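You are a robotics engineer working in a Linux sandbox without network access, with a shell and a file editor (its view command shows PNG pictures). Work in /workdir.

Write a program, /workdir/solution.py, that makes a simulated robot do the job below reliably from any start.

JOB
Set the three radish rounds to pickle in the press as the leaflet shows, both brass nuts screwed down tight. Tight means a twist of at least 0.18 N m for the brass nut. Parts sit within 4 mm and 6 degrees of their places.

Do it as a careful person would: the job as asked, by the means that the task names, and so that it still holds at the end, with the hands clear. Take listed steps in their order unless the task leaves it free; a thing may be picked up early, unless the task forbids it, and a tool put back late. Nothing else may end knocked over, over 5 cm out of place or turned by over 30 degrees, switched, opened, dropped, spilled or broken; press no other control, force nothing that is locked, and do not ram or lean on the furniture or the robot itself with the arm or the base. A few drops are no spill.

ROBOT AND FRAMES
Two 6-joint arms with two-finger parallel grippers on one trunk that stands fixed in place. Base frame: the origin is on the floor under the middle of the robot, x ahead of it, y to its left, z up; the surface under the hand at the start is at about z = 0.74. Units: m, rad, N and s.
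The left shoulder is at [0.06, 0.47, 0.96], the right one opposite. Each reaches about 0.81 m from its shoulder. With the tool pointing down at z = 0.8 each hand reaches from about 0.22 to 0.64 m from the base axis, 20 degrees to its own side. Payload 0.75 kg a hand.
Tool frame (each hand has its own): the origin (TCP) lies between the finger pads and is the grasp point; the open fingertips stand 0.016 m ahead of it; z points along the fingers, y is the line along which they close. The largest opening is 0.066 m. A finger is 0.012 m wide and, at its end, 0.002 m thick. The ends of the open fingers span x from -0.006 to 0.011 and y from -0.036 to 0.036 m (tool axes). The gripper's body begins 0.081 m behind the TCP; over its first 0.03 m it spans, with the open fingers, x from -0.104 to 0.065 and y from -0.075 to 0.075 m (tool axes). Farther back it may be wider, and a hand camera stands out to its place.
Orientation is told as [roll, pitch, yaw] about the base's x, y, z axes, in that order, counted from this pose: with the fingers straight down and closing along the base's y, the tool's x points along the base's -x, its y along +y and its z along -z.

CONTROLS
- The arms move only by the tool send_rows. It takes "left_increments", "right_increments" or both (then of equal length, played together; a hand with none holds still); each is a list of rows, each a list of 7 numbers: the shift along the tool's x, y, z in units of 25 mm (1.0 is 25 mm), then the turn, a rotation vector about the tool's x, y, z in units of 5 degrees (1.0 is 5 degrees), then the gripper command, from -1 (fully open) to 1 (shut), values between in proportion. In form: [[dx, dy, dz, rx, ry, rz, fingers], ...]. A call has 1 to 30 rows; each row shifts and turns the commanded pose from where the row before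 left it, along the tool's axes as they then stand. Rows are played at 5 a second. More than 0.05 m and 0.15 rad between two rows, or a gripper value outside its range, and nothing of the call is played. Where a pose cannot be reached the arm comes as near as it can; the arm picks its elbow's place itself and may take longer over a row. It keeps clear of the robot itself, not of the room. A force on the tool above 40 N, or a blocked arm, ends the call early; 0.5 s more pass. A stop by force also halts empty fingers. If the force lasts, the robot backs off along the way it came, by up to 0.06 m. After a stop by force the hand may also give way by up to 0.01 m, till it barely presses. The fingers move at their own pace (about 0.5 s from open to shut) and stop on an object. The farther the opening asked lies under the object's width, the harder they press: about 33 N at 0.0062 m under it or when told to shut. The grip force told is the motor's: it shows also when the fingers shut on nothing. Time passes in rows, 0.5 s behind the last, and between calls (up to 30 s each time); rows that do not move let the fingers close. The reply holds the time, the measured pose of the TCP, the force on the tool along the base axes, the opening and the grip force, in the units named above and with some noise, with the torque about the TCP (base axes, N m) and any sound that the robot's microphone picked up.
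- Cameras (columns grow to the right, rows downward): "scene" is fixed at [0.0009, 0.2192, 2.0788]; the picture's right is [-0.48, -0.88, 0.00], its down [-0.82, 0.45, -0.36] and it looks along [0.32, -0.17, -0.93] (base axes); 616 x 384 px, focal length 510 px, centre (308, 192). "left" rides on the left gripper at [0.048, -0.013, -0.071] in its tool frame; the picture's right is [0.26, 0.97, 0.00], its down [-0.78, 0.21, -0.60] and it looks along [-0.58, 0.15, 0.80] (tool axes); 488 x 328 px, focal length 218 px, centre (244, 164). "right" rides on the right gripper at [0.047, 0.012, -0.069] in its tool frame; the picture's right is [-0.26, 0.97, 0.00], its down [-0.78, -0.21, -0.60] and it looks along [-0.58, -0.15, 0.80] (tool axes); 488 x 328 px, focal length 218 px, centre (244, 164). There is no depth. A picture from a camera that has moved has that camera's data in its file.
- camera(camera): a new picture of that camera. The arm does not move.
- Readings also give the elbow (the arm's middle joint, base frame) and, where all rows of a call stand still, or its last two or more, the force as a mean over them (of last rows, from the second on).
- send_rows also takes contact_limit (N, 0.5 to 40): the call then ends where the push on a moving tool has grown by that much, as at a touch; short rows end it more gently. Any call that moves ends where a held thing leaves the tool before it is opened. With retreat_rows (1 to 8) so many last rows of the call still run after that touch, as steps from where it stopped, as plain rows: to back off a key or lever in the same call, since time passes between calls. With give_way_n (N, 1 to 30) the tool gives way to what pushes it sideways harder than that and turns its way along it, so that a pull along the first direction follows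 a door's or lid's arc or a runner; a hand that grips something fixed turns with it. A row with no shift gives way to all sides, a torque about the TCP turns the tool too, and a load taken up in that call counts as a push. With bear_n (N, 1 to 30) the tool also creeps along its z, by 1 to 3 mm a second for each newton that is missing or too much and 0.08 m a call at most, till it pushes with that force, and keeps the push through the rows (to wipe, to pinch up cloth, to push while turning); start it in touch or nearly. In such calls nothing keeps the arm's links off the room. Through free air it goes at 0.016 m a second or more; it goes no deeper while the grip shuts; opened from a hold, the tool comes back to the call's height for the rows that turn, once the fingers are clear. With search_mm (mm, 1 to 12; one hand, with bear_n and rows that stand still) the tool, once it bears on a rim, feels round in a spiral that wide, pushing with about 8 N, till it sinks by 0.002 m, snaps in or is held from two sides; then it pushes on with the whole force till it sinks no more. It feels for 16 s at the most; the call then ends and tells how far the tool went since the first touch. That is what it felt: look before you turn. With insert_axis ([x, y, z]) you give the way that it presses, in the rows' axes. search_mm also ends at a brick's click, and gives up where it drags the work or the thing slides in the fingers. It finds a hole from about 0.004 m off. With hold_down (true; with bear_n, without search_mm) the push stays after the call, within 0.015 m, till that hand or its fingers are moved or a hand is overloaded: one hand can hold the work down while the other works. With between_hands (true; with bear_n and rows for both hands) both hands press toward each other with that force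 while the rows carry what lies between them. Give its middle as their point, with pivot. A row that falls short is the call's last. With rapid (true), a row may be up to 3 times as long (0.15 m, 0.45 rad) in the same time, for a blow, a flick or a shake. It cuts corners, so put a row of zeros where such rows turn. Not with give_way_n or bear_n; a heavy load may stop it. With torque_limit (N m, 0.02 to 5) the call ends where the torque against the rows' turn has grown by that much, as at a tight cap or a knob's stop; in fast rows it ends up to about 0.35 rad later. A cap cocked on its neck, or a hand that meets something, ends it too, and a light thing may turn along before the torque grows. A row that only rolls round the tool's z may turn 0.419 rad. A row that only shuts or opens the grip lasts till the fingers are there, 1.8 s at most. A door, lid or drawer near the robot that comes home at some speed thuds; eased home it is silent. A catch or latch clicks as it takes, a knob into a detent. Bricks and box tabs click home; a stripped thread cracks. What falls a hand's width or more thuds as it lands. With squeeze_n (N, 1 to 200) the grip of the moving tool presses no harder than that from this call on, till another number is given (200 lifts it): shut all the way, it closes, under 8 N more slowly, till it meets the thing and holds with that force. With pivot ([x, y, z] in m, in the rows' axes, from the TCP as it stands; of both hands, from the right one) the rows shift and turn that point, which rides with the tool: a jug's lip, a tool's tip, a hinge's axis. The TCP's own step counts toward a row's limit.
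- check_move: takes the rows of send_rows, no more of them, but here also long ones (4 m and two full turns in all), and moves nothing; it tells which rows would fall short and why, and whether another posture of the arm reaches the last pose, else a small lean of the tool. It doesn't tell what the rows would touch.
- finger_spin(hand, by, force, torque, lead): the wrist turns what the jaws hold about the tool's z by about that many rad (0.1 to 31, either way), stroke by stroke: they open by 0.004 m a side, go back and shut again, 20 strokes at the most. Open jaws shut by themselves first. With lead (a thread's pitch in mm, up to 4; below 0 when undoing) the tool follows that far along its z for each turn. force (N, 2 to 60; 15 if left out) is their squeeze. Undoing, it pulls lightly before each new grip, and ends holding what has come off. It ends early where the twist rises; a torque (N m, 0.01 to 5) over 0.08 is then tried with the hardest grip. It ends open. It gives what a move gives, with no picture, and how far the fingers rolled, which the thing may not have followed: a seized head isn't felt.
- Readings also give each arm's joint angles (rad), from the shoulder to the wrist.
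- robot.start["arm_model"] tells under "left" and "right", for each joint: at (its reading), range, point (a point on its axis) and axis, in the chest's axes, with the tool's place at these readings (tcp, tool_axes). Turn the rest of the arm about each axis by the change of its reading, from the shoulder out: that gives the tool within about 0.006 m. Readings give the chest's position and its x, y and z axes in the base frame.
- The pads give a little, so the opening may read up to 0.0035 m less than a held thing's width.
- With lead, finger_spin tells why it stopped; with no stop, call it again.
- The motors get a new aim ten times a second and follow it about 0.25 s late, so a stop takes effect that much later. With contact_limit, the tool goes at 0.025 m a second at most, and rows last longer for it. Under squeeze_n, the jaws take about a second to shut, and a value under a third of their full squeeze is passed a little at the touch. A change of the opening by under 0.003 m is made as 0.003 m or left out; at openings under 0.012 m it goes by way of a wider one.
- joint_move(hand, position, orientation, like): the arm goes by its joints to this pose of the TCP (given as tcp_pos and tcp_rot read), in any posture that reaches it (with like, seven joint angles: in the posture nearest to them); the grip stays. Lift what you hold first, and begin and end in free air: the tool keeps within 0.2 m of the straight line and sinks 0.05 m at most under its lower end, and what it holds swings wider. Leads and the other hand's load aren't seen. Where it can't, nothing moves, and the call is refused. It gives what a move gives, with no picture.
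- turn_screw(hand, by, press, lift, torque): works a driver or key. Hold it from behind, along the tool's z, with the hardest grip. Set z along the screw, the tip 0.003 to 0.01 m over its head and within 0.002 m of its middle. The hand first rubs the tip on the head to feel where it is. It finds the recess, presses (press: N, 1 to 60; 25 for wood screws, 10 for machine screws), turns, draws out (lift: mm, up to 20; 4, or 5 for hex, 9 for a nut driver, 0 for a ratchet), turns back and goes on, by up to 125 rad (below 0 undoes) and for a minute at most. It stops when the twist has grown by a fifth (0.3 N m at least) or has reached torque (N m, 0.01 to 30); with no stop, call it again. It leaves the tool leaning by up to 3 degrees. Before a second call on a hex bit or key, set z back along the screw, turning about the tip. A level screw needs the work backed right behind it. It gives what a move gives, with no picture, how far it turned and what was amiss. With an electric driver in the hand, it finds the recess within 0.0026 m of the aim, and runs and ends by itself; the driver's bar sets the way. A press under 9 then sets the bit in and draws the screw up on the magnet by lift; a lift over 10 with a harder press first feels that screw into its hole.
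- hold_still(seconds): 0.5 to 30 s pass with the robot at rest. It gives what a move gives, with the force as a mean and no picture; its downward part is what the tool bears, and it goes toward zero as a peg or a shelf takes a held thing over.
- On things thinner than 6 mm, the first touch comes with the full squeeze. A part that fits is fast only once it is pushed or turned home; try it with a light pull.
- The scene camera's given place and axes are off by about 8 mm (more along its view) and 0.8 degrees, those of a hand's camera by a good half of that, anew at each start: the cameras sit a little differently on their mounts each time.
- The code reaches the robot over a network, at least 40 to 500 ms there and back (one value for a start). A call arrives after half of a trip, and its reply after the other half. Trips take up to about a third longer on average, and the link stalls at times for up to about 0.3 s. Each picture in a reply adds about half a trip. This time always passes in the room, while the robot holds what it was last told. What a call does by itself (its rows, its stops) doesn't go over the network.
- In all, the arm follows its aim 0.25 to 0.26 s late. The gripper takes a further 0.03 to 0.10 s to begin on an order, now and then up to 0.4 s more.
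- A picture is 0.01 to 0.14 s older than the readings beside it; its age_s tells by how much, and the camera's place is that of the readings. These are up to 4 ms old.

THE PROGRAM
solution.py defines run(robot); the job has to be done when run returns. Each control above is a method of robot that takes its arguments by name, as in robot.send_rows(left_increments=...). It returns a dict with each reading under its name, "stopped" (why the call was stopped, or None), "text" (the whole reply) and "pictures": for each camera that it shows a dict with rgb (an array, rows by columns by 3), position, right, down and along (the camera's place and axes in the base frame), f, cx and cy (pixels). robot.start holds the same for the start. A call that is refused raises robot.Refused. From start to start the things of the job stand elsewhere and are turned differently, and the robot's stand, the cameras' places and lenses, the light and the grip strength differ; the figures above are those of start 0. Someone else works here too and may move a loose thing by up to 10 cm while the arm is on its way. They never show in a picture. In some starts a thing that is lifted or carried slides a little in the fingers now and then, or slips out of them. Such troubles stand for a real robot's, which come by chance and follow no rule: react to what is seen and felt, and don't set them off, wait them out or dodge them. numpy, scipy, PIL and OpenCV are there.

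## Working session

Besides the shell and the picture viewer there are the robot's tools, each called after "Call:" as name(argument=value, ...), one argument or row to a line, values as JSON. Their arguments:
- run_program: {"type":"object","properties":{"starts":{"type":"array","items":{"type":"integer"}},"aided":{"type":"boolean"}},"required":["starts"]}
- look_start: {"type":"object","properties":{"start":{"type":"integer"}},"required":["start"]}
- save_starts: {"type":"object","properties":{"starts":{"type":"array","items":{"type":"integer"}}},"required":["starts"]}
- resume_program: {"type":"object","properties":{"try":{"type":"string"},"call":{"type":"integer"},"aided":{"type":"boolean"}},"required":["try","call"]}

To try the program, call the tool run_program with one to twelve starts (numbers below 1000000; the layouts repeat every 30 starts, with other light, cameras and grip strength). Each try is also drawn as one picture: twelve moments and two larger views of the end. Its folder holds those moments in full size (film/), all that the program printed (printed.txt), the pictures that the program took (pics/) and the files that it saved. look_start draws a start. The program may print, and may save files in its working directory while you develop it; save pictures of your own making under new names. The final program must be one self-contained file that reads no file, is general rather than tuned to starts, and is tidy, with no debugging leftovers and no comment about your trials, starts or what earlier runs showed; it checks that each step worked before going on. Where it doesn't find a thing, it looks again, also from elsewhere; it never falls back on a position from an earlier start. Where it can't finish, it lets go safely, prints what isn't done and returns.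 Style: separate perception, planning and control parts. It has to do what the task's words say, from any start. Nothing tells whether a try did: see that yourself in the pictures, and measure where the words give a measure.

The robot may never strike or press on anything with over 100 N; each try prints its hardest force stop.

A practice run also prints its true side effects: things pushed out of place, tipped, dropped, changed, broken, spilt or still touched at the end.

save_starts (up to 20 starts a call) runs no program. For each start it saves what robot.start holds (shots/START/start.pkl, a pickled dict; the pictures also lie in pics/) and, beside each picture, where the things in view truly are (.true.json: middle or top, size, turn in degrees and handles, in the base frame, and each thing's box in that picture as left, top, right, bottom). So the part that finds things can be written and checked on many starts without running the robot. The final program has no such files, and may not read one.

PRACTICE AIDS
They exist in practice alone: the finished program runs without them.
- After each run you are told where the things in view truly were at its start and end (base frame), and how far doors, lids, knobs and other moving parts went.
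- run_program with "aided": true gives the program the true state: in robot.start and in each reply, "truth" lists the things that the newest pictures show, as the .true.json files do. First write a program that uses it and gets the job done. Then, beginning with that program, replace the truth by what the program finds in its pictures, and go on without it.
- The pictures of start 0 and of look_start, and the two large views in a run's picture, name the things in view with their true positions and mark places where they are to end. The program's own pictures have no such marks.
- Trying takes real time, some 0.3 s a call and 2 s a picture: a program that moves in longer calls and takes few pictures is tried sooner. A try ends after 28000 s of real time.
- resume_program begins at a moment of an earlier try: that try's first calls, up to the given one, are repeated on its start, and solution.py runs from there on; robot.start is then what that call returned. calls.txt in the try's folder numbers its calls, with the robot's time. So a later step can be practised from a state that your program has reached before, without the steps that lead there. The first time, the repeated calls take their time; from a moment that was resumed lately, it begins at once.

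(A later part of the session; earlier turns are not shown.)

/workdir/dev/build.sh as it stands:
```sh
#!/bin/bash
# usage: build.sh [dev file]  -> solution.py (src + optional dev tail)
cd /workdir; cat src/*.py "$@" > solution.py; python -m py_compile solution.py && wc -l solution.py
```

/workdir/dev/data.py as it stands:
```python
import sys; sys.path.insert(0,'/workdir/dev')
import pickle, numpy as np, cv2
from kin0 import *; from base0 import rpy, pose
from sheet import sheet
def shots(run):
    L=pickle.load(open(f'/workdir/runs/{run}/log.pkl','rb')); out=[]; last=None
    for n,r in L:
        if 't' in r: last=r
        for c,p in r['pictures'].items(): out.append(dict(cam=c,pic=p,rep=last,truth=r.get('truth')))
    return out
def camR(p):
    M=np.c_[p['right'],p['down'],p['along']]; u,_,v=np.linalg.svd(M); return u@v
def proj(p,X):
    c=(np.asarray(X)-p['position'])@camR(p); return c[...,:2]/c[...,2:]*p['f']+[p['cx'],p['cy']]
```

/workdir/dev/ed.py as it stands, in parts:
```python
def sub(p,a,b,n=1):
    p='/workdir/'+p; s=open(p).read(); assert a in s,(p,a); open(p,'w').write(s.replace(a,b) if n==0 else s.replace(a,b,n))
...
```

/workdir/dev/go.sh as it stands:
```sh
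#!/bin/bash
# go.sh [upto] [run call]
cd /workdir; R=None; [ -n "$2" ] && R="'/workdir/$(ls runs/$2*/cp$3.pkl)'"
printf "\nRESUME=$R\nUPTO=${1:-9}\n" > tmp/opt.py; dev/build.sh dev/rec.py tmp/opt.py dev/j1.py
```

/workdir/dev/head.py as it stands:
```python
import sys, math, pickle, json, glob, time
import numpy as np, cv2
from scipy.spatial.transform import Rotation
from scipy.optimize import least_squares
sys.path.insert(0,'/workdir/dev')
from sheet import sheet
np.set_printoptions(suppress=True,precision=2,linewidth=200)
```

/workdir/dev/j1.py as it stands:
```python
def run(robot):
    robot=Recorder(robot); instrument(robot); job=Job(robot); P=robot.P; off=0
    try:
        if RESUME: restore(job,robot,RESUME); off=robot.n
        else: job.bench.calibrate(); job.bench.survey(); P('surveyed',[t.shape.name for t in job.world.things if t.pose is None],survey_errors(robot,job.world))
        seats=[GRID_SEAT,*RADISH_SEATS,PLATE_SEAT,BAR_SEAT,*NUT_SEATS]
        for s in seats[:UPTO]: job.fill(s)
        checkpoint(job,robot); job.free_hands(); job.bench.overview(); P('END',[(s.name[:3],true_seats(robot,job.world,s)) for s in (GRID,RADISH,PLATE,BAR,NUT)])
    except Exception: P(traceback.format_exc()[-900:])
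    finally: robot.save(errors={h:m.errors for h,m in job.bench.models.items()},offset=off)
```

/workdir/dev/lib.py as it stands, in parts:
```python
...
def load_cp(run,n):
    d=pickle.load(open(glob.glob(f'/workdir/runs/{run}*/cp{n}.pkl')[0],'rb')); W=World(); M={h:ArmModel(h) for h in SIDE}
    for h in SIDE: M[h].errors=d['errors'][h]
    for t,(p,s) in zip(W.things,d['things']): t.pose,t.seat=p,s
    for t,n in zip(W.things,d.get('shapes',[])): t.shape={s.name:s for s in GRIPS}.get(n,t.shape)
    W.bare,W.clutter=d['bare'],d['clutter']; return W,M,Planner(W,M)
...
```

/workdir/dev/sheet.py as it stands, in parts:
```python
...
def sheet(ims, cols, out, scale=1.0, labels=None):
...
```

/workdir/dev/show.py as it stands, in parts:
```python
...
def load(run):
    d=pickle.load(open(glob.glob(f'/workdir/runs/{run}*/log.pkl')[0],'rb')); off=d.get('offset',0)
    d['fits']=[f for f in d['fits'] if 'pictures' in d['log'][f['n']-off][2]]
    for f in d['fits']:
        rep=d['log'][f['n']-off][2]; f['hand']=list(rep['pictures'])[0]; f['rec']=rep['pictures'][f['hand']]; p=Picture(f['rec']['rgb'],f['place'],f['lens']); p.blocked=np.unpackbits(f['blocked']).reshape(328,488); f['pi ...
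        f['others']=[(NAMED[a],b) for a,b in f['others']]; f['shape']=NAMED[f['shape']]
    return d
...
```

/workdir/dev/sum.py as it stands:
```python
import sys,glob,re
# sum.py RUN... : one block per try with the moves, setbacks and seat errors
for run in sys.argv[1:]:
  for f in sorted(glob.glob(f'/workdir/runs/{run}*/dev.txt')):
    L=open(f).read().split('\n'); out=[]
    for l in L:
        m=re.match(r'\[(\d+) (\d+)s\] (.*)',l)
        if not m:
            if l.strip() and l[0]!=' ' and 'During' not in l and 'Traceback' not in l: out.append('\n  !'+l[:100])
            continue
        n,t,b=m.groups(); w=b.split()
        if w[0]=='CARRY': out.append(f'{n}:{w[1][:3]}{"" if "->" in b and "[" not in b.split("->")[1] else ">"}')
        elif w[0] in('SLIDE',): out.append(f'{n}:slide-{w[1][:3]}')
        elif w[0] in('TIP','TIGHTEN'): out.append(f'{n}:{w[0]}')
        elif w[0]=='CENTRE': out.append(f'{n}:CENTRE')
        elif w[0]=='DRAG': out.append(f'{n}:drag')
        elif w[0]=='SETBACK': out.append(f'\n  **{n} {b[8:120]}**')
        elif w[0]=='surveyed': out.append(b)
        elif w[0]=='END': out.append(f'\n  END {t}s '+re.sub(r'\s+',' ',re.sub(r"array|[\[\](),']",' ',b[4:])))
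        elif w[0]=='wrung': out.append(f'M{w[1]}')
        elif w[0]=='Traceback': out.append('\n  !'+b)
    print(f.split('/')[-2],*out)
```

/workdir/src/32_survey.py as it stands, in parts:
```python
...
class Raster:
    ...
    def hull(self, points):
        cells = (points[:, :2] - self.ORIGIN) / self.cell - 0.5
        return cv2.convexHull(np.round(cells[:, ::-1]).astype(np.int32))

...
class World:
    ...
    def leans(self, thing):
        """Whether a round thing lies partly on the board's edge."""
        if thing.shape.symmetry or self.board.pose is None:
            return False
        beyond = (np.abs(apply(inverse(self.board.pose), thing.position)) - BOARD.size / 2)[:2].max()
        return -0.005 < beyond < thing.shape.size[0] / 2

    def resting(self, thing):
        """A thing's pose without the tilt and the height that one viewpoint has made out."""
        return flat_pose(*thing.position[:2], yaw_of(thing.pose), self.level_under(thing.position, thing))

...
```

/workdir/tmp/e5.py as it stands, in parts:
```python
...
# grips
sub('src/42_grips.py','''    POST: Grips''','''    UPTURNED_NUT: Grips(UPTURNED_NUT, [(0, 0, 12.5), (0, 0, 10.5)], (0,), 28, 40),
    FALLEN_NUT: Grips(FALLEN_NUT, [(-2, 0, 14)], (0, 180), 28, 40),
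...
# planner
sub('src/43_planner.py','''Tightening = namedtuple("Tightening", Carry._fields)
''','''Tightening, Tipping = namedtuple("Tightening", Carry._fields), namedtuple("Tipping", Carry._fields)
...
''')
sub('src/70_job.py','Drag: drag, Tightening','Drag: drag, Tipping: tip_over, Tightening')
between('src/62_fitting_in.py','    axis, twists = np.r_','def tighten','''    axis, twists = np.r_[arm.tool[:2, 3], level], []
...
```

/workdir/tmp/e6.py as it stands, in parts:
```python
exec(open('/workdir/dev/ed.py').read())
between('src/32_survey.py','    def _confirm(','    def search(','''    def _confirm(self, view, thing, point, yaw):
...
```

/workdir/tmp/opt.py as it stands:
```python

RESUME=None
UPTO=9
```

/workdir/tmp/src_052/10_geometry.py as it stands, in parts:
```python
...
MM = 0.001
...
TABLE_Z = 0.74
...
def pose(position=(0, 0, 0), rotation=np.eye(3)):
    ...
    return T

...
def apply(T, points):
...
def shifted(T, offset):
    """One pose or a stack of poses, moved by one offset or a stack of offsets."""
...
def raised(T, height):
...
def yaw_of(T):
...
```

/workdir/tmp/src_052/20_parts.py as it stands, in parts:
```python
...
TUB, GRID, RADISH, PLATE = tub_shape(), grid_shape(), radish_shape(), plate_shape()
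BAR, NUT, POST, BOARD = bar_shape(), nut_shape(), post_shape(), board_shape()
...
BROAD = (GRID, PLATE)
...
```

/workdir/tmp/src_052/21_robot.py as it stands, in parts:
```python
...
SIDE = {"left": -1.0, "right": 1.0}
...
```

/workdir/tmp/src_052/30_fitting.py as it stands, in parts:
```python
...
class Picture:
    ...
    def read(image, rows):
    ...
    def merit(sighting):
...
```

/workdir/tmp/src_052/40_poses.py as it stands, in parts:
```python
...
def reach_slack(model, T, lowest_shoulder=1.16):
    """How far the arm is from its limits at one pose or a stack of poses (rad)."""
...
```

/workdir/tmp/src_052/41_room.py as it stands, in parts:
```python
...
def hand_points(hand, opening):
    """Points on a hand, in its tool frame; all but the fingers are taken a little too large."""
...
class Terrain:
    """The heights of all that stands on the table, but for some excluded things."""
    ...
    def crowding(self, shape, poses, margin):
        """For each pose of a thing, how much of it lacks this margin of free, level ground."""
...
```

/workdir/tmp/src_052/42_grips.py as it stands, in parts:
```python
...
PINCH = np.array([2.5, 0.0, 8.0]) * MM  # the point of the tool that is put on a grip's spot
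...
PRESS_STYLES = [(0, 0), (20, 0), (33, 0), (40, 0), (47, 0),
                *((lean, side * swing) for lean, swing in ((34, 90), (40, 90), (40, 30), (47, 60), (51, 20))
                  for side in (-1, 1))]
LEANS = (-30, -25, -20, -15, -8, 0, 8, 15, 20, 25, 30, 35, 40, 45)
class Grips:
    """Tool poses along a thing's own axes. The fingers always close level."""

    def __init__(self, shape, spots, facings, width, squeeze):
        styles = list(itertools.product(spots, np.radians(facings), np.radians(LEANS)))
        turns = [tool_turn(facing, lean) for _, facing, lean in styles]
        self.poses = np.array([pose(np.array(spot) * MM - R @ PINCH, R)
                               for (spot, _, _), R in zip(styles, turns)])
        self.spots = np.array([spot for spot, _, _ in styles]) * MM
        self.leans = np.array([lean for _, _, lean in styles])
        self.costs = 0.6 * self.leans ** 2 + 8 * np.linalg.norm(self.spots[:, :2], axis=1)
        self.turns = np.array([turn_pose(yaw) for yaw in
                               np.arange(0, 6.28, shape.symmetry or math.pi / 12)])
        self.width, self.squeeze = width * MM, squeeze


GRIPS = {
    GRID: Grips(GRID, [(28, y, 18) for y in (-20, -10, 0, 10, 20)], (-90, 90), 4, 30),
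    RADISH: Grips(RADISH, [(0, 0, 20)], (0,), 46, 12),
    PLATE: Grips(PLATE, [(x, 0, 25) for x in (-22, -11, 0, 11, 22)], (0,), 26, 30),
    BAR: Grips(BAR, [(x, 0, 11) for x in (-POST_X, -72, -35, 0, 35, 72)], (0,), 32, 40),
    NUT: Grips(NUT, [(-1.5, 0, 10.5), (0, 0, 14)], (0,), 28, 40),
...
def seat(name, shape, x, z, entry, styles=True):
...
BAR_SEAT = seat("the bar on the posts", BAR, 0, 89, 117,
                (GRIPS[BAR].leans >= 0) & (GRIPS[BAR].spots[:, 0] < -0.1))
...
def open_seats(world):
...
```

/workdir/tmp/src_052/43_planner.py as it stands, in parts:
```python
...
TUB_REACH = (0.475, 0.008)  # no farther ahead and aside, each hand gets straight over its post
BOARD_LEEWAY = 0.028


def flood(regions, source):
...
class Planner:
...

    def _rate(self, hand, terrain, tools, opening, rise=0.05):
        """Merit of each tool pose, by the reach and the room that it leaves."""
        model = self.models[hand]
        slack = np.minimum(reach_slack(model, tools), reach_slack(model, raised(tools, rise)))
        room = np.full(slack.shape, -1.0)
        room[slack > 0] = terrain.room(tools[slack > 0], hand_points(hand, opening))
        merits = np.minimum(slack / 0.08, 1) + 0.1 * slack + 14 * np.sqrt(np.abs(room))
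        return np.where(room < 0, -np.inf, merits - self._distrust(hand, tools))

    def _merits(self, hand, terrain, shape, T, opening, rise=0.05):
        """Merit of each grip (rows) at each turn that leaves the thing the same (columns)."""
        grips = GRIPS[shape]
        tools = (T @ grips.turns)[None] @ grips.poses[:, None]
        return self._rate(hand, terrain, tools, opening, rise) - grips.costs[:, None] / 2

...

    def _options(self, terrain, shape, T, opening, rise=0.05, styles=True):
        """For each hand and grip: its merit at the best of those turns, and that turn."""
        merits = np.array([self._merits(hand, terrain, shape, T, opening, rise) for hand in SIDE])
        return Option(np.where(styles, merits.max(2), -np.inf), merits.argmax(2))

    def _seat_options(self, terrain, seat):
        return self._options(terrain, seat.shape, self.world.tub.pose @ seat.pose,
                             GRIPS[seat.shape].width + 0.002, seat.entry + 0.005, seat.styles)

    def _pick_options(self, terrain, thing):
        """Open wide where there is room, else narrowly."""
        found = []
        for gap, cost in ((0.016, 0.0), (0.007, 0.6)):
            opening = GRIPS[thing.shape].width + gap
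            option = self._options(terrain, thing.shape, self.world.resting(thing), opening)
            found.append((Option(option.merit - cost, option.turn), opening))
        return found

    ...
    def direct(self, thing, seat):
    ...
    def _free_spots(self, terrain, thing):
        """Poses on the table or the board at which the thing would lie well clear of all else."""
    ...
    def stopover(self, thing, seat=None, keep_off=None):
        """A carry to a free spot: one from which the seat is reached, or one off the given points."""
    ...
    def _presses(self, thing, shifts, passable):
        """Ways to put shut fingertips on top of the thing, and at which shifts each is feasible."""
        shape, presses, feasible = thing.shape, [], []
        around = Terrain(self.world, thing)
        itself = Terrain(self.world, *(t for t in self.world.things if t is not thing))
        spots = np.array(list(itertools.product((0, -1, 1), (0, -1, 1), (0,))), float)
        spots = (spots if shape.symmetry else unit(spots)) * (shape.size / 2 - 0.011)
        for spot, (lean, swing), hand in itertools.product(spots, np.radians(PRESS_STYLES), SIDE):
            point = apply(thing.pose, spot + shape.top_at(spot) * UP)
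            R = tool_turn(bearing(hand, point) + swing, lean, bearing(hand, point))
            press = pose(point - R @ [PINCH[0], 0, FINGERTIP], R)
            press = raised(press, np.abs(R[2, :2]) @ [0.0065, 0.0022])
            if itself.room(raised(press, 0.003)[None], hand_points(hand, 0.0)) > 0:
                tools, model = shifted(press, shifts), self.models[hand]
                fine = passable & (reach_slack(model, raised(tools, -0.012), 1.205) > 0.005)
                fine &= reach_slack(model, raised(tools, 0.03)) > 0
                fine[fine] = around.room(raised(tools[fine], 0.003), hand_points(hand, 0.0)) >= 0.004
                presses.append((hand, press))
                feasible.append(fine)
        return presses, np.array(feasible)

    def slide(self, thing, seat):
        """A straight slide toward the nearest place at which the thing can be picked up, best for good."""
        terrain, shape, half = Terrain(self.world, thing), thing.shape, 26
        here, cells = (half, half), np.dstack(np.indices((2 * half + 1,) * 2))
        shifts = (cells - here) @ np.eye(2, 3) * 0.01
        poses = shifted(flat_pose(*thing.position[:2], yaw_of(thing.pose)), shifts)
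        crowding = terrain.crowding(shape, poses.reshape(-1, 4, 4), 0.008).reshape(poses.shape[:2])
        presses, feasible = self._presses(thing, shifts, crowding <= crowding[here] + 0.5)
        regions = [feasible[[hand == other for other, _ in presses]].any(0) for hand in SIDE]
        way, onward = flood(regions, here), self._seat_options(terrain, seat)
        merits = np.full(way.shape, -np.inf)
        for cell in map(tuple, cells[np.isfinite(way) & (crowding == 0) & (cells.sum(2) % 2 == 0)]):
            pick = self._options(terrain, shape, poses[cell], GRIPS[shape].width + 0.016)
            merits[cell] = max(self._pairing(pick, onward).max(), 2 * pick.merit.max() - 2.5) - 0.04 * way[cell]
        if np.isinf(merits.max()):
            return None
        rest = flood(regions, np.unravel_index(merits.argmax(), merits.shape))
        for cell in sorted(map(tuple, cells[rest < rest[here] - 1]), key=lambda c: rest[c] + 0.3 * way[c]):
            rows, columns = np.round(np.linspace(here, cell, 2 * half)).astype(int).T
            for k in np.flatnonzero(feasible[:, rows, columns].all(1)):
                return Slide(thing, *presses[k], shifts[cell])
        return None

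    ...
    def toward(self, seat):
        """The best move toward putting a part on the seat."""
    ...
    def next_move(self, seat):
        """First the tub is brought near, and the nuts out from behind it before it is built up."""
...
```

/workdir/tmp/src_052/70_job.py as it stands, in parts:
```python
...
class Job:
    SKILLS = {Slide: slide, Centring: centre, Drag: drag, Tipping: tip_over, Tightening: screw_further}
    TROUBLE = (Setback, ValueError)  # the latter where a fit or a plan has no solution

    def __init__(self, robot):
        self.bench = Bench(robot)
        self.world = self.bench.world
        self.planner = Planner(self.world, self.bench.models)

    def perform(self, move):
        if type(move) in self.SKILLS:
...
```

```bash
cd /workdir; python - <<'E'
import pickle
d=pickle.load(open('shots/0/start.pkl','rb'))
m=d['arm_model']['right']
print(m['range'])
E
cat > tmp/e.py <<'E'
exec(open('/workdir/dev/ed.py').read())
f='src/42_grips.py'
sub(f,'''    def __init__(self, shape, spots, facings, width, squeeze):
        styles = list(itertools.product(spots, np.radians(facings), np.radians(LEANS)))''','''    def __init__(self, shape, spots, facings, width, squeeze, leans=LEANS):
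        styles = list(itertools.product(spots, np.radians(facings), np.radians(leans)))''')
sub(f,'''        self.costs = 0.6 * self.leans ** 2 + 8 * np.linalg.norm(self.spots[:, :2], axis=1)
''','''        off_middle = np.linalg.norm(self.spots[:, :2], axis=1)
        self.costs = 0.6 * self.leans ** 2 + (8 + 40 * (shape is RADISH) / MM * off_middle) * off_middle
''')
sub(f,'''        self.costs = 0.6 * self.leans ** 2 + (8 + 40 * (shape is RADISH) / MM * off_middle) * off_middle
''','''        self.costs = 0.6 * self.leans ** 2 + (200 if shape is RADISH else 8) * off_middle
''')
sub(f,"Grips(RADISH, [(0, 0, 20)], (0,), 46, 12),","Grips(RADISH, [(0, 0, 20), (-6, 0, 21)], (0,), 46, 12, (*LEANS, 50)),")
f='src/43_planner.py'
sub(f,'''    def _rate(self, hand, terrain, tools, opening, rise=0.05):
        """Merit of each tool pose, by the reach and the room that it leaves."""
        model = self.models[hand]
        slack = np.minimum(reach_slack(model, tools), reach_slack(model, raised(tools, rise)))
        room = np.full(slack.shape, -1.0)
        room[slack > 0] = terrain.room(tools[slack > 0], hand_points(hand, opening))
''','''    def _rate(self, hand, terrain, tools, opening, rise=0.05, stretch=False):
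        """Merit of each tool pose, by the reach and the room that it leaves; at a stretch, the reach is greater."""
        model = self.models[hand]
        raised_slack = reach_slack(model, raised(tools, rise))
        slack = np.minimum(reach_slack(model, tools), raised_slack)
        usable = (np.minimum(reach_slack(model, tools, STRETCHED), raised_slack) if stretch else slack) > 0
        room = np.full(slack.shape, -1.0)
        room[usable] = terrain.room(tools[usable], hand_points(hand, opening))
''')
sub(f,'''    def _merits(self, hand, terrain, shape, T, opening, rise=0.05):''','''    def _merits(self, hand, terrain, shape, T, opening, **reach):''')
sub(f,'''self._rate(hand, terrain, tools, opening, rise) - grips''','''self._rate(hand, terrain, tools, opening, **reach) - grips''')
sub(f,'''    def _options(self, terrain, shape, T, opening, rise=0.05, styles=True):''','''    def _options(self, terrain, shape, T, opening, styles=True, **reach):''')
sub(f,'''shape, T, opening, rise) for hand in SIDE])''','''shape, T, opening, **reach) for hand in SIDE])''')
sub(f,'''width + 0.002, seat.entry + 0.005, seat.styles)''','''width + 0.002, seat.styles, rise=seat.entry + 0.005)''')
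sub(f,'''        """Open wide where there is room, else narrowly."""
        found = []
''','''        """Open wide where there is room, else narrowly. Small things slide badly, so the arm stretches for them."""
        found, small = [], thing.kind not in BROAD
''')
sub(f,'''self.world.resting(thing), opening)
            found''','''self.world.resting(thing), opening, stretch=small)
            found''')
sub(f,"raised(tools, -0.012), 1.205)","raised(tools, -0.012), STRETCHED)")
sub(f,'''        presses, feasible = self._presses(thing, shifts, crowding <= crowding[here] + 0.5)
''','''        presses, feasible = self._presses(thing, shifts, crowding <= crowding[here] + 0.5)
        if not presses:
            return None
''')
sub(f,'''        for spot, (lean, swing), hand in itertools.product(spots, np.radians(PRESS_STYLES), SIDE):
''','''        styles = [style for style in PRESS_STYLES if shape is not RADISH or style[0] <= 40]
        for spot, (lean, swing), hand in itertools.product(spots, np.radians(styles), SIDE):
''')
sub(f,'''BOARD_LEEWAY = 0.028
''','''BOARD_LEEWAY = 0.028
STRETCHED = 1.205  # the shoulder is lowered no farther
''')
f='src/70_job.py'
sub(f,"    TROUBLE = (Setback, ValueError)  # the latter where a fit or a plan has no solution","    TROUBLE = (Setback, ValueError, IndexError, cv2.error)  # the others where a fit or a plan has no solution")
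E
python tmp/e.py; grep -n "BROAD =" src/*; cat > dev/q2.py <<'E'
exec(open('/workdir/dev/lib.py').read())
W,M,P=load_cp('052_start30',210); th=[t for t in W.radishes if t.seat is None][0]; print(th.position)
base=th.pose.copy()
for dx in (0,.005,.01,.015,.02,.03):
    th.pose=shifted(base,[dx,0,0]); m=P.toward(open_seats(W)[0]); print(dx,type(m).__name__, m and (getattr(m,'merit',0), m.thing.shape.name, m.hand, hasattr(m,'grip') and (np.degrees(np.arcsin(m.grip[2,0])).round(), (m.grip@np.r_[PINCH,1])[:3]*1e3), getattr(m,'seat',None) and 'seat'))
E
python dev/q2.py
```

```text
[[-3.05433, 3.05433], [-1.81514, 1.22173], [0.0, 0.0], [0.03491, 3.10669], [-3.05433, 3.05433], [-1.8326, 2.19911], [-3.05433, 3.05433]]
src/20_parts.py:189:BROAD = (GRID, PLATE)
[ 0.67 -0.08  0.74]
0 Carry (np.float64(2.2072868814817976), 'radish round', 'right', (np.float64(-50.0), array([ 0.,  0., 20.])), None)
0.005 Carry (np.float64(1.8923399684312192), 'radish round', 'right', (np.float64(-50.0), array([ 0.,  0., 20.])), None)
0.01 Carry (np.float64(1.5410311722667787), 'radish round', 'right', (np.float64(-50.0), array([ 0.,  0., 20.])), None)
0.015 Carry (np.float64(0.7564698966258738), 'radish round', 'right', (np.float64(-50.0), array([-6.,  0., 21.])), None)
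0.02 NoneType None
0.03 NoneType None
```

```bash
cd /workdir; cat > tmp/e.py <<'E'
exec(open('/workdir/dev/ed.py').read())
f='src/43_planner.py'
sub(f,"thing.kind not in BROAD","thing.kind in (RADISH, NUT)")
E
python tmp/e.py; (python dev/p1.py "range(0,15)" > tmp/p1a.txt 2>&1 & python dev/p1.py "range(15,30)" > tmp/p1b.txt 2>&1; wait); cat tmp/p1a.txt tmp/p1b.txt | cut -c1-260
```

```text
0 dragL8[-27   3] dragR-8[-19   0] griL20(4.3) radL20(3.4) rad>R-8(3.5) radR-8(4.1) rad>R50(2.8) radL-8(4.1) nut>R-8(3.7) slide-plaL34[-6  2] plaL-20(5.0) barR45(3.9) nutR0(4.6) nutL0(4.5) 36s
1 dragL-8[-37  14] dragR-8[-31  -1] griL-15(4.3) radR20(3.7) radR-8(4.1) radL-8(4.1) slide-plaL33[-7 13] plaL-20(5.0) slide-barR20[-4 -2] barR8(4.2) nutR0(4.6) nutL0(3.7) 11s
2 dragL-8[-37   6] dragR8[-25  -1] griL20(4.3) radR20(3.7) radR-8(4.1) radL-8(4.1) nut>R40(3.5) slide-plaL33[-5 15] plaL-20(5.0) barR0(4.2) nutR0(4.6) nutL0(4.5) 11s
3 gri>L0(3.8) dragL-15[  0 104] griL-25(4.2) radR-8(4.1) rad>L-8(3.4) radR-8(4.1) radL-8(4.1) nut>R8(3.5) pla>R45(2.8) plaR-30(4.8) barR0(4.2) nutR0(4.6) nutL0(4.4) 26s
4 bar>R-20(3.7) dragR15[-22 -65] griL-25(4.8) radR-20(2.7) radR-8(4.1) radL-8(4.1) nut>R45(3.4) plaL-25(4.8) barR8(4.2) nutR0(4.6) nutL0(4.5) 36s
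5 nut>R-8(4.3) dragR25[ -19 -113] griL-25(4.8) radL-20(2.7) radR-8(4.1) radL-8(4.1) nut>R0(3.8) slide-plaL40[-3 19] slide-plaL20[-3  1] plaL-20(5.0) bar>R20(3.5) barR8(4.2) nutR0(3.2) nutL0(4.6) 49s
6 dragL-8[-22  22] dragR-8[-20   0] griL-25(4.8) radR20(3.7) radR-25(3.6) radL-8(4.1) nut>R8(3.6) slide-plaR47[-2  8] slide-plaL34[-2 11] plaL-20(5.0) barR15(4.2) nutR0(4.6) nutL0(4.5) 14s
7 bar>R8(3.7) dragR-8[ -5 -38] dragL8[-11   0] griL-25(4.8) radL20(3.7) radR-8(4.1) radL-8(4.1) nut>R15(3.5) slide-plaL20[-4  2] plaL-20(5.0) barR8(4.2) nutR0(4.6) nutL0(4.6) 16s
8 dragL-8[-25  39] griL-25(4.8) radR-20(2.7) rad>R8(3.4) radR-8(4.1) rad>L20(3.5) radL-8(4.1) nut>R30(3.5) slide-plaR40[-1  5] slide-plaL33[-3 15] plaL-20(5.0) barR0(4.2) nutR0(4.5) nutL0(4.6) 62s
9 bar>R0(3.7) dragR15[ -7 -83] dragL8[-11   0] griL-25(4.8) radL20(3.7) radR-8(4.1) radL-8(4.1) nut>R0(3.8) slide-plaL33[-3 11] plaL25(5.0) barR0(4.2) nutR0(4.6) nutL0(4.6) 16s
10 gri>L-15(4.0) dragL-15[-14  72] dragR-8[-10   0] griL20(3.8) radR20(3.7) rad>L0(3.5) radR-8(4.1) rad>R0(3.5) radL-8(4.1) nut>R-8(3.4) slide-plaR33[-3 -7] plaR-20(5.0) barR0(4.2) nutR0(4.6) nutL0(4.5) 39s
11 slide-cutL0[-2  0] dragL8[-32   0] dragR-8[-28  -1] griL-25(4.8) radR20(3.7) radR-8(4.1) rad>L0(3.5) radL-8(4.1) nut>R35(3.5) slide-plaR33[ -5 -11] plaR25(5.0) barR0(4.2) nutR0(4.6) nutL0(4.6) 20s
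12 dragL-8[-14  22] dragR-8[-13   0] griL-25(4.6) radR20(3.7) radR-8(4.1) radL-8(4.1) nut>R-8(3.7) slide-plaR40[-1  7] slide-plaL34[-2 14] plaL25(5.0) barR0(4.2) nutR0(4.5) nutL0(4.5) 16s
13 rad>R0(4.2) dragL15[-39  23] dragR8[-25  -1] griL-15(4.3) radR20(3.7) radR-8(4.1) radL-8(4.1) nut>R15(3.8) nut>R0(3.7) slide-plaR47[-3  7] slide-plaL20[-3 11] plaL25(5.0) barR0(4.2) nutR0(4.6) nutL0(4.5) 30s
14 dragR15[-37 -44] dragL8[-27   1] griL-25(4.8) radL20(3.7) radR-8(4.1) rad>L0(3.5) radL-8(4.1) nut>R45(2.9) slide-plaL33[-4 10] plaL-20(5.0) barR0(4.2) nutR0(4.5) nutL0(4.6) 22s
15 bar>R-15(4.0) dragR-8[-13 -33] dragL8[-15   0] griL-25(4.8) radL20(3.7) radR-8(4.1) rad>L0(3.5) radL-8(4.1) nut>R0(3.6) slide-plaL33[-4 12] plaL-20(5.0) barR8(4.2) nutR0(4.5) nutL0(4.5) 22s
16 dragR-8[-12 -20] dragL-8[-38   2] griL-25(4.8) radL20(3.7) radR-8(4.1) rad>L0(3.5) radL-8(4.1) nut>R0(3.8) slide-plaL33[-5 13] plaL25(5.0) barR0(4.2) nutR0(4.6) nutL0(4.5) 21s
17 slide-cutR0[-3  0] gri>L0(4.1) dragL15[-40  47] dragR-8[-26  -1] griL-15(4.3) radR20(3.7) rad>R0(3.5) radR-8(4.1) radL-8(4.1) nut>R0(3.6) slide-plaL47[-2 16] plaL-30(3.7) barR0(4.2) nutR0(4.6) nutL0(4.5) 30s
18 dragL-8[-8 41] dragR-8[-16   0] griL-25(4.8) radR20(3.7) radR-8(4.1) rad>R-8(3.4) radL-8(4.1) nut>R-20(3.4) slide-plaR34[-7 -3] plaR-30(4.8) barR0(4.2) nutR0(4.6) nutL0(4.5) 18s
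19 slide-cutL20[-3  0] rad>R-8(4.2) bar>R0(4.3) dragR30[-55 -84] dragL-8[-44   2] griL-25(4.8) radL20(2.8) radR-8(3.7) rad>R0(3.5) radL-8(4.1) nut>R40(2.9) slide-plaL33[-8 12] plaL25(5.0) barR0(4.2) nutR0(4.5) nutL0(4.5) 55s
20 slide-cutL0[-2  0] dragL-8[-22  22] dragR-8[-20   0] griL20(4.3) radR20(3.7) radR-8(4.1) rad>R-8(3.3) radL-8(4.1) nut>R20(3.5) pla>R45(2.8) plaR-25(4.9) barR0(4.2) nutR0(4.6) nutL0(4.5) 20s
21 gri>L-8(4.1) dragL-15[-22  72] dragR-8[-16   0] griL-15(4.3) radR20(3.7) radR-8(4.1) radL-20(3.5) nut>R0(3.6) slide-plaR20[-4  0] plaR-30(4.6) barR0(4.2) nutR0(4.6) nutL0(4.5) 14s
22 dragL-8[-22  22] dragR-8[-20   0] griL-25(4.8) radR20(3.7) radR-8(4.1) rad>R-8(3.5) radL-8(4.1) nut>R25(3.5) slide-plaR34[ -4 -12] plaR25(5.0) barR0(4.2) nutR0(4.6) nutL0(4.5) 20s
23 griL-15(4.3) radL-8(3.7) radR-8(4.1) radL-8(4.1) nut>R0(3.7) slide-plaL33[-1  7] plaL25(5.0) barR0(4.3) nutR0(4.6) nutL0(4.6) 13s
24 dragL-20[-36  52] griL-15(4.3) radR-20(2.7) rad>R0(3.5) radR-8(4.1) rad>L0(3.5) radL-8(4.1) nut>R-8(3.6) slide-plaR34[-6 -4] plaR-20(5.0) barR0(4.2) nutR0(4.6) nutL0(4.5) 53s
25 bar>R-30(3.7) dragR-20[-47 -62] dragL-8[-24   1] griL-25(4.8) radL20(3.7) rad>R0(3.5) radR-8(4.1) radL-8(4.1) nut>R0(3.7) slide-plaL20[-4  2] plaL-20(5.0) barR8(4.2) nut>R15(3.8) nutR0(4.6) nutL0(4.6) 41s
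26 dragL-8[-15  31] dragR8[-23  -1] griL-15(4.3) radR20(3.7) radR-8(4.1) radL-25(3.6) nut>R-8(3.6) slide-plaR40[0 7] slide-plaL33[-3 15] plaL25(5.0) barR0(4.2) nutR0(4.6) nutL0(4.5) 15s
27 rad>R0(4.3) dragR20[-35 -79] dragL-8[-31   1] griL-15(4.3) radR20(3.7) radR-8(4.1) radL-8(4.1) nut>R-8(3.6) slide-plaL33[-6  2] plaL-20(5.0) barR8(3.3) nutR0(3.6) nutL0(4.5) 22s
28 slide-cutL0[-3  0] dragR-15[-41 -12] dragL-8[-35   1] griL-15(4.3) radL20(2.9) radR-8(3.7) rad>R15(3.3) radL-8(4.1) nut>R-15(3.8) nut>R20(3.6) slide-plaL33[-7  3] plaL25(5.0) barR0(4.2) nutR0(4.5) nutL0(4.4) 28s
29 dragL-8[-15  12] dragR8[-14   0] griL-15(4.3) radR20(3.7) rad>R0(3.5) radR-8(4.1) rad>L0(3.5) radL-8(4.1) nut>R-8(3.4) slide-plaR34[-4 -8] plaR-30(4.8) barR25(4.1) nutR0(4.6) nutL0(4.5) 36s
```

```bash
cd /workdir; dev/go.sh 9
```

```text
2677 solution.py
```

Call:
run_program(
  starts=[57,30,60,65],
  aided=true,
)

```text
start 57: the program ran to its end; ended at 1096 s after 578 calls; force stops 0; side effects: none; picture: runs/053_start57/film.png
truly, at the start (base frame, m): radish round middle [0.395, -0.056, 0.751], turned 12.0 degrees; radish round middle [0.304, 0.156, 0.751], turned 168.0 degrees; radish round middle [0.365, -0.147, 0.751], turned 138.0 degrees; press tub middle [0.514, 0.087, 0.799], turned -92.0 degrees; drain grid middle [0.634, 0.334, 0.751], turned -1.0 degrees; pressing plate middle [0.644, 0.102, 0.76], turned 100.0 degrees; cross bar middle [0.553, -0.14, 0.748], turned 8.0 degrees; brass nut middle [0.6, -0.225, 0.749], turned -163.0 degrees; brass nut middle [0.441, -0.22, 0.749], turned 1.0 degrees; small cutting board middle [0.372, 0.07, 0.743], turned -90.0 degrees; thumb nut middle [0.437, -0.43, 0.75], turned -90.0 degrees
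truly, at the end (base frame, m): press tub middle [0.467, 0.005, 0.799], turned -93.0 degrees; drain grid middle [0.469, 0.005, 0.774], turned -93.0 degrees; pressing plate middle [0.47, 0.005, 0.809], turned 88.0 degrees; cross bar middle [0.468, 0.006, 0.838], turned 87.0 degrees; brass nut middle [0.462, -0.103, 0.855], turned 101.0 degrees; brass nut middle [0.472, 0.113, 0.855], turned 100.0 degrees; short post middle [0.367, 0.662, 0.771], turned -90.0 degrees; short post middle [0.412, 0.662, 0.771], turned -90.0 degrees; medium post middle [0.457, 0.662, 0.791], turned -90.0 degrees; thumb nut middle [0.437, -0.51, 0.75], turned -90.0 degrees; medium post middle [0.502, 0.662, 0.791], turned -90.0 degrees; noodle chute middle [0.497, 0.588, 0.764], turned 180.0 degrees; tall post middle [0.547, 0.662, 0.811], turned -90.0 degrees; noodle chute middle [0.497, 0.518, 0.764], turned 180.0 degrees; thumb nut middle [0.437, -0.43, 0.75], turned -90.0 degrees; post rack middle [0.502, 0.662, 0.751], turned -90.0 degrees

start 30: the program ran to its end; ended at 1272 s after 660 calls; force stops 0; side effects: none; picture: runs/053_start30/film.png
truly, at the start (base frame, m): radish round middle [0.368, -0.152, 0.754], turned -136.0 degrees; radish round middle [0.664, -0.078, 0.751], turned -64.0 degrees; radish round middle [0.314, 0.171, 0.751], turned -64.0 degrees; press tub middle [0.498, -0.011, 0.799], turned -92.0 degrees; drain grid middle [0.463, 0.268, 0.751], turned 3.0 degrees; pressing plate middle [0.641, 0.107, 0.76], turned -81.0 degrees; cross bar middle [0.584, -0.209, 0.748], turned -6.0 degrees; brass nut middle [0.333, -0.301, 0.749], turned -102.0 degrees; brass nut middle [0.388, -0.231, 0.749], turned 59.0 degrees; small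 cutting board middle [0.372, -0.03, 0.743], turned -90.0 degrees
truly, at the end (base frame, m): press tub middle [0.474, -0.01, 0.799], turned -90.0 degrees; drain grid middle [0.476, -0.011, 0.774], turned -90.0 degrees; pressing plate middle [0.474, -0.01, 0.809], turned -90.0 degrees; cross bar middle [0.474, -0.009, 0.838], turned 90.0 degrees; brass nut middle [0.474, -0.118, 0.855], turned 103.0 degrees; brass nut middle [0.474, 0.098, 0.855], turned 34.0 degrees; short post middle [0.367, 0.562, 0.771], turned -90.0 degrees; short post middle [0.412, 0.562, 0.771], turned -90.0 degrees; medium post middle [0.457, 0.562, 0.791], turned -90.0 degrees; thumb nut middle [0.437, -0.61, 0.75], turned -90.0 degrees; thumb nut middle [0.437, -0.53, 0.75], turned -90.0 degrees; medium post middle [0.502, 0.562, 0.791], turned -90.0 degrees; post rack middle [0.502, 0.562, 0.751], turned -90.0 degrees; noodle chute middle [0.497, 0.488, 0.764], turned 180.0 degrees; noodle chute middle [0.497, 0.418, 0.764], turned 180.0 degrees; fan guard middle [0.607, -0.545, 0.774], turned -90.0 degrees
Starting the step afresh: the radish round is not where it was.

start 60: the program ran to its end; ended at 1224 s after 601 calls; force stops 0; side effects: none; picture: runs/053_start60/film.png
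truly, at the start (base frame, m): radish round middle [0.368, -0.152, 0.754], turned -136.0 degrees; radish round middle [0.664, -0.078, 0.751], turned -64.0 degrees; radish round middle [0.314, 0.171, 0.751], turned -64.0 degrees; press tub middle [0.498, -0.011, 0.799], turned -92.0 degrees; drain grid middle [0.463, 0.268, 0.751], turned 3.0 degrees; pressing plate middle [0.641, 0.107, 0.76], turned -81.0 degrees; cross bar middle [0.584, -0.209, 0.748], turned -6.0 degrees; brass nut middle [0.333, -0.301, 0.749], turned -102.0 degrees; brass nut middle [0.388, -0.231, 0.749], turned 59.0 degrees; small cutting board middle [0.372, -0.03, 0.743], turned -90.0 degrees; noodle chute middle [0.497, 0.348, 0.764], turned 180.0 degrees; noodle chute middle [0.497, 0.418, 0.764], turned 180.0 degrees
truly, at the end (base frame, m): press tub middle [0.47, -0.012, 0.799], turned -93.0 degrees; drain grid middle [0.47, -0.014, 0.774], turned -93.0 degrees; pressing plate middle [0.471, -0.014, 0.809], turned -93.0 degrees; cross bar middle [0.47, -0.012, 0.838], turned 87.0 degrees; brass nut middle [0.464, -0.12, 0.855], turned 96.0 degrees; brass nut middle [0.476, 0.096, 0.855], turned 112.0 degrees; short post middle [0.367, 0.562, 0.771], turned -90.0 degrees; short post middle [0.412, 0.562, 0.771], turned -90.0 degrees; medium post middle [0.457, 0.562, 0.791], turned -90.0 degrees; thumb nut middle [0.437, -0.61, 0.75], turned -90.0 degrees; medium post middle [0.502, 0.562, 0.791], turned -90.0 degrees; tall post middle [0.547, 0.562, 0.811], turned -90.0 degrees; post rack middle [0.502, 0.562, 0.751], turned -90.0 degrees; noodle chute middle [0.497, 0.488, 0.764], turned 180.0 degrees; tall post middle [0.592, 0.562, 0.811], turned -90.0 degrees; noodle chute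 middle [0.497, 0.418, 0.764], turned 180.0 degrees
Starting the step afresh: the nut is not where it was.

start 65: the program ran to its end; ended at 660 s after 391 calls; force stops 0; side effects: none; picture: runs/053_start65/film.png
truly, at the start (base frame, m): radish round middle [0.355, 0.197, 0.757], turned 19.0 degrees; radish round middle [0.642, 0.372, 0.751], turned 52.0 degrees; radish round middle [0.314, -0.039, 0.751], turned 77.0 degrees; press tub middle [0.488, 0.121, 0.799], turned -87.0 degrees; drain grid middle [0.439, 0.331, 0.751], turned 170.0 degrees; pressing plate middle [0.636, 0.047, 0.76], turned -113.0 degrees; cross bar middle [0.609, -0.167, 0.748], turned -132.0 degrees; brass nut middle [0.466, -0.102, 0.749], turned 164.0 degrees; brass nut middle [0.368, -0.103, 0.749], turned 94.0 degrees; small cutting board middle [0.348, 0.16, 0.743], turned -92.0 degrees; thumb nut middle [0.437, -0.38, 0.75], turned -90.0 degrees; noodle chute middle [0.497, 0.498, 0.764], turned 180.0 degrees
truly, at the end (base frame, m): press tub middle [0.475, 0.009, 0.799], turned -88.0 degrees; pressing plate middle [0.477, 0.009, 0.809], turned -87.0 degrees; cross bar middle [0.609, -0.167, 0.748], turned -132.0 degrees; brass nut middle [0.412, -0.176, 0.749], turned 45.0 degrees; brass nut middle [0.322, -0.039, 0.749], turned 78.0 degrees; short post middle [0.412, 0.712, 0.771], turned -90.0 degrees; medium post middle [0.457, 0.712, 0.791], turned -90.0 degrees; medium post middle [0.502, 0.712, 0.791], turned -90.0 degrees; noodle chute middle [0.497, 0.568, 0.764], turned 180.0 degrees; thumb nut middle [0.437, -0.46, 0.75], turned -90.0 degrees; noodle chute middle [0.497, 0.638, 0.764], turned 180.0 degrees; noodle chute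 middle [0.497, 0.498, 0.764], turned 180.0 degrees; tall post middle [0.547, 0.712, 0.811], turned -90.0 degrees; post rack middle [0.502, 0.712, 0.751], turned -90.0 degrees; thumb nut middle [0.437, -0.38, 0.75], turned -90.0 degrees; tall post middle [0.592, 0.712, 0.811], turned -90.0 degrees
Starting the step afresh: the right arm stopped short (stopped in row 3 (right hand): the held thing left the tool; the commanded pose is now the measured one).
Starting the step afresh: no way is seen to get the bar on the posts.
Starting the step afresh: no way is seen to get the bar on the posts.
Starting the step afresh: no way is seen to get the bar on the posts.
Starting the step afresh: no way is seen to get the bar on the posts.
```

```bash
cd /workdir; python dev/sum.py 053; tail -30 runs/053_start65/dev.txt; ls runs/053_start65 | tr '\n' ' '
```

```text
053_start30 surveyed [] [8, -1, 4, 11, 10, 8, 8, 5, 9, 9] 24:drag 44:drag 66:gri 105:rad> 132:rad 173:rad> 
  **180 the radish round is not where it was** 185:rad> 209:rad 249:rad> 275:rad 318:nut> 344:slide-pla 364:pla 404:bar 444:nut M0.1 M0.39 559:nut M0.36 
  END 1271s  gri -1. -2. 22.5 0 rad pla 0. 0. 49. 0 bar 1. 0. 90. 0 nut -108. 0. 107.2 0 108. 0. 107.2 0 
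053_start57 surveyed [] [4, -1, 3, 5, 4, 3, 4, 2, 6, 5] 25:rad> 51:drag 72:drag 97:gri 134:rad 179:rad 221:rad 261:nut> 287:nut> 311:slide-pla 330:pla 364:bar 398:nut M0.34 485:nut M0.36 
  END 1096s  gri 0.1 -2. 22.5 0 rad pla 0.2 -3. 49. 0 bar 1.1 -0.9 90. 0 nut -108.1 -0.7 107.2 0 108.1 0.7 107.2 0 
053_start60 surveyed [] [7, -1, 2, 10, 11, 9, 8, 4, 11, 10] 25:drag 46:drag 69:gri 111:rad 150:rad> 177:rad 215:rad> 240:rad 283:nut> 309:slide-pla 328:pla 364:bar 402:nut M0.36 493:nut 
  **498 the nut is not where it was** 503:nut M0.33 
  END 1223s  gri -2. -0.1 22.5 0 rad pla -1.9 -1.1 49. 0 bar -0. -0. 90. 0 nut -108.2 0.3 107.2 0 108.2 -0.3 107.2 0 
053_start65 surveyed [] [7, -1, 9, 6, 8, 9, 8, 9, 8, 9] 24:nut> 
  **38 the right arm stopped short (stopped in row 3 (right hand): the held thing left the tool; the commanded pose is ** 47:drag 68:gri 111:rad 155:rad 195:rad 236:nut> 262:slide-pla 282:slide-pla 301:slide-pla 320:pla 356:nut> 
  **383 no way is seen to get the bar on the posts** 
  **388 no way is seen to get the bar on the posts** 
  **389 no way is seen to get the bar on the posts** 
  **390 no way is seen to get the bar on the posts** 
  **391 no way is seen to get the bar on the posts** 
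  !<run_path>.Setback: no way is seen to get the bar on the posts 
  !AssertionError
[370 613s]    fit nut 0.89/45 [ 0.5  0.  -1.2] [-0.1 -0.  -0. ] err [-5.6  2.  -2. ] yaw 0.0 tilt 1.3/1
[373 625s]    fit nut 0.92/46 [-0.1  0.1 -0.1] [-0. -0. -0.] err [-5.4  2.1 -0.3] yaw 0.0 tilt 0.2/1
[378 631s]    descend r 4 [ 1.4 16.3  3.2] [-0.1  0.2  0. ]  0.4/-0 0.2/1 1.5/11
[379 631s]    fingers 42 -> 42.3 0.0
[383 635s]    fit nut 0.79/49 [ 0.5 -0.1 -0.2] [ 0.  -0.  -0.1] err [-5.7  2.5 -1.4] yaw 0.0 tilt 0.0/0
[383 635s] SETBACK no way is seen to get the bar on the posts
[388 647s] SETBACK no way is seen to get the bar on the posts
[389 647s] SETBACK no way is seen to get the bar on the posts
[390 647s] SETBACK no way is seen to get the bar on the posts
[391 647s] SETBACK no way is seen to get the bar on the posts
[391 647s] up_on(seat)
    ~~~~~~~~~~~~~~~^^^^^^
  File "solution.py", line 2535, in give_up_on
    raise Setback(f"no way is seen to get {seat.name}")
<run_path>.Setback: no way is seen to get the bar on the posts

During handling of the above exception, another exception occurred:

Traceback (most recent call last):
  File "solution.py", line 2674, in run
    for s in seats[:UPTO]: job.fill(s)
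                           ~~~~~~~~^^^
  File "solution.py", line 2547, in fill
    self.recover(why)
    ~~~~~~~~~~~~^^^^^
  File "solution.py", line 2622, in recover
    def recover(self,why): P('SETBACK',why); robot.setbacks=getattr(robot,'_r') and robot.__dict__.get('setbacks',0)+1; assert robot.setbacks<=MAX_SETBACKS; old_r(self,why)
                                                                                                                               ^^^^^^^^^^^^^^^^^^^^^^^^^^^^
AssertionError

calls.txt cp111.pkl cp155.pkl cp195.pkl cp236.pkl cp24.pkl cp262.pkl cp282.pkl cp301.pkl cp320.pkl cp356.pkl cp47.pkl cp68.pkl dev.txt film film.png log.pkl pics printed.txt solution.py 
```

View /workdir/runs/053_start65/film.png

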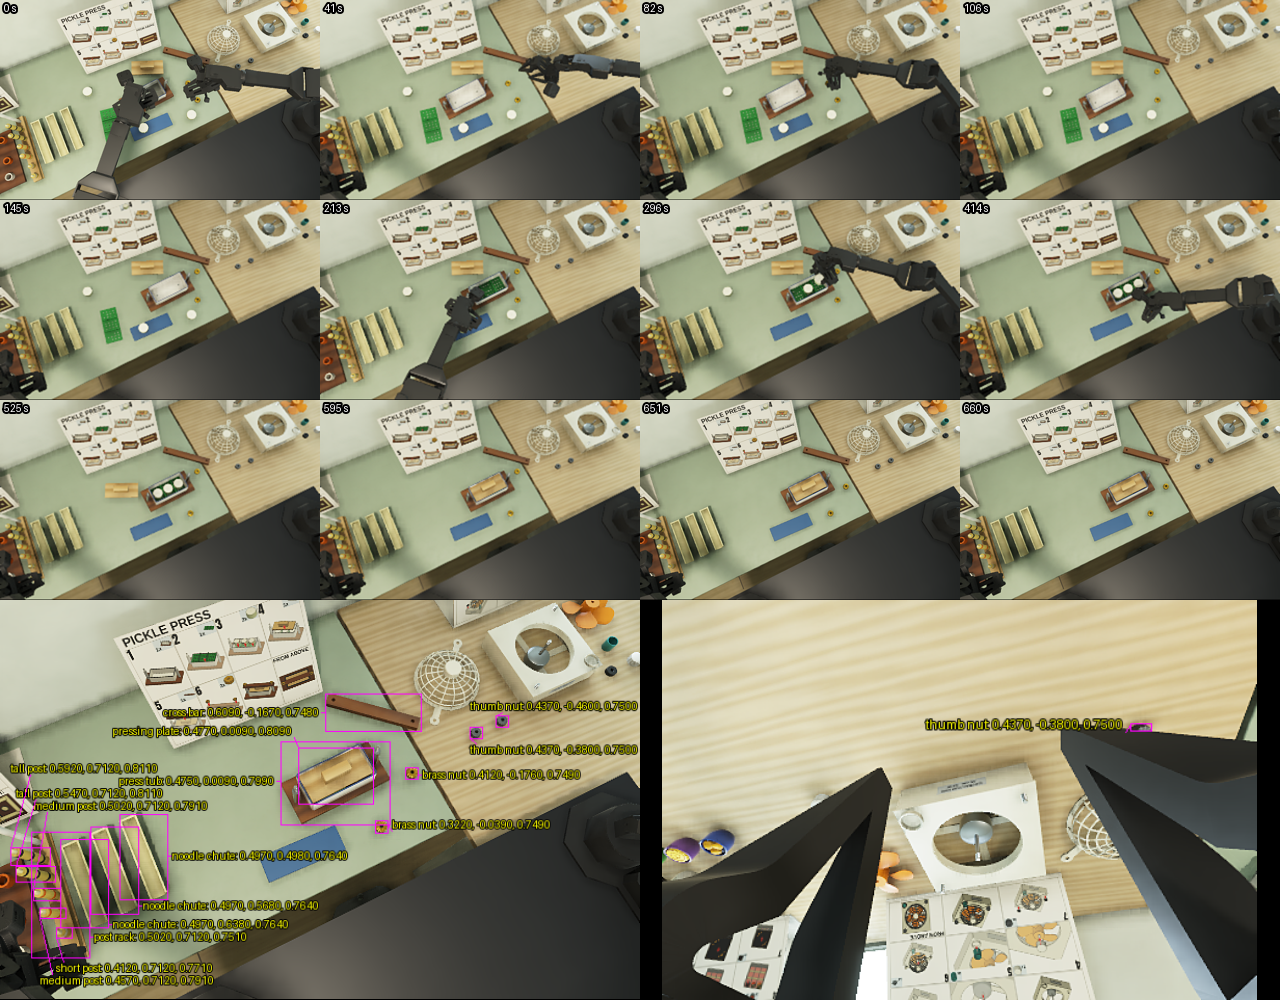

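```bash
cd /workdir; cat > dev/q3.py <<'E'
exec(open('/workdir/dev/lib.py').read())
W,M,P=load_cp('053_start65',356)
for t in W.things: print(t.kind.name,t.pose is not None and (t.position,round(math.degrees(yaw_of(t.pose)))),t.seat is not None)
def draw(W,extra=()):
    te=Terrain(W); im=cv2.applyColorMap(np.clip((te.heights-TABLE_Z)*2000,0,255).astype(np.uint8),cv2.COLORMAP_JET); im[te.bare&(te.heights<=TABLE_Z)]=200
    for T in extra: cv2.polylines(im,[te.RASTER.hull(apply(T,BAR.corners))],True,(0,0,0))
    return im[::-1,::-1]
bar=W.bar; ims=[]
for k in range(2):
    te=Terrain(W,bar); picks=P._pick_options(te,bar); print('pick',[np.isfinite(p.merit).sum(1) for p,_ in picks],[p.merit.max() for p,_ in picks])
    sp=P._free_spots(te,bar); print('spots',len(sp)); print('seat',P._seat_options(te,BAR_SEAT).merit.max(1))
    print('direct',P.direct(bar,BAR_SEAT) is not None,'stop',P.stopover(bar,BAR_SEAT) is not None,'slide',P.slide(bar,BAR_SEAT) is not None)
    g=GRIPS[BAR]
    for p,_ in picks[:1]:
        for i in np.flatnonzero(np.isfinite(p.merit[1])): print(g.spots[i][0]*1e3,np.degrees(g.leans[i]).round(),p.merit[1,i].round(1),end=' | ')
    print()
    ims.append(draw(W,sp[:40]))
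    m=P.next_move(BAR_SEAT); print(type(m),m and m.thing.shape.name,m and m.target[:3,3])
    if m: m.thing.pose=m.target
sheet(ims,1,'/workdir/tmp/a.png',1,range(2))
E
python dev/q3.py
```

```text
tub (array([0.47, 0.01, 0.74]), 92) False
cutting board (array([0.34, 0.16, 0.74]), 88) False
grid (array([0.47, 0.01, 0.76]), 92) True
plate (array([0.47, 0.01, 0.79]), 92) True
bar (array([ 0.6 , -0.16,  0.74]), 47) False
radish round (array([0.47, 0.01, 0.77]), 92) True
radish round (array([0.47, 0.07, 0.77]), 92) True
radish round (array([ 0.47, -0.04,  0.77]), 92) True
nut (array([ 0.5 , -0.17,  0.74]), -90) False
nut (array([ 0.32, -0.04,  0.74]), 30) False
pick [array([0, 3]), array([0, 3])] [np.float64(1.4379274284689896), np.float64(1.097266139616195)]
spots 300
seat [2.13 2.12]
direct False stop False slide False
-35.0 -20.0 0.9 | 35.0 20.0 0.8 | 35.0 25.0 1.4 | 
<class '__main__.Carry'> nut [ 0.41 -0.16  0.74]
pick [array([0, 3]), array([0, 3])] [np.float64(1.4379274284689896), np.float64(1.097266139616195)]
spots 300
seat [2.13 2.12]
direct False stop False slide False
-35.0 -20.0 0.9 | 35.0 20.0 0.8 | 35.0 25.0 1.4 | 
<class 'NoneType'> None None
```

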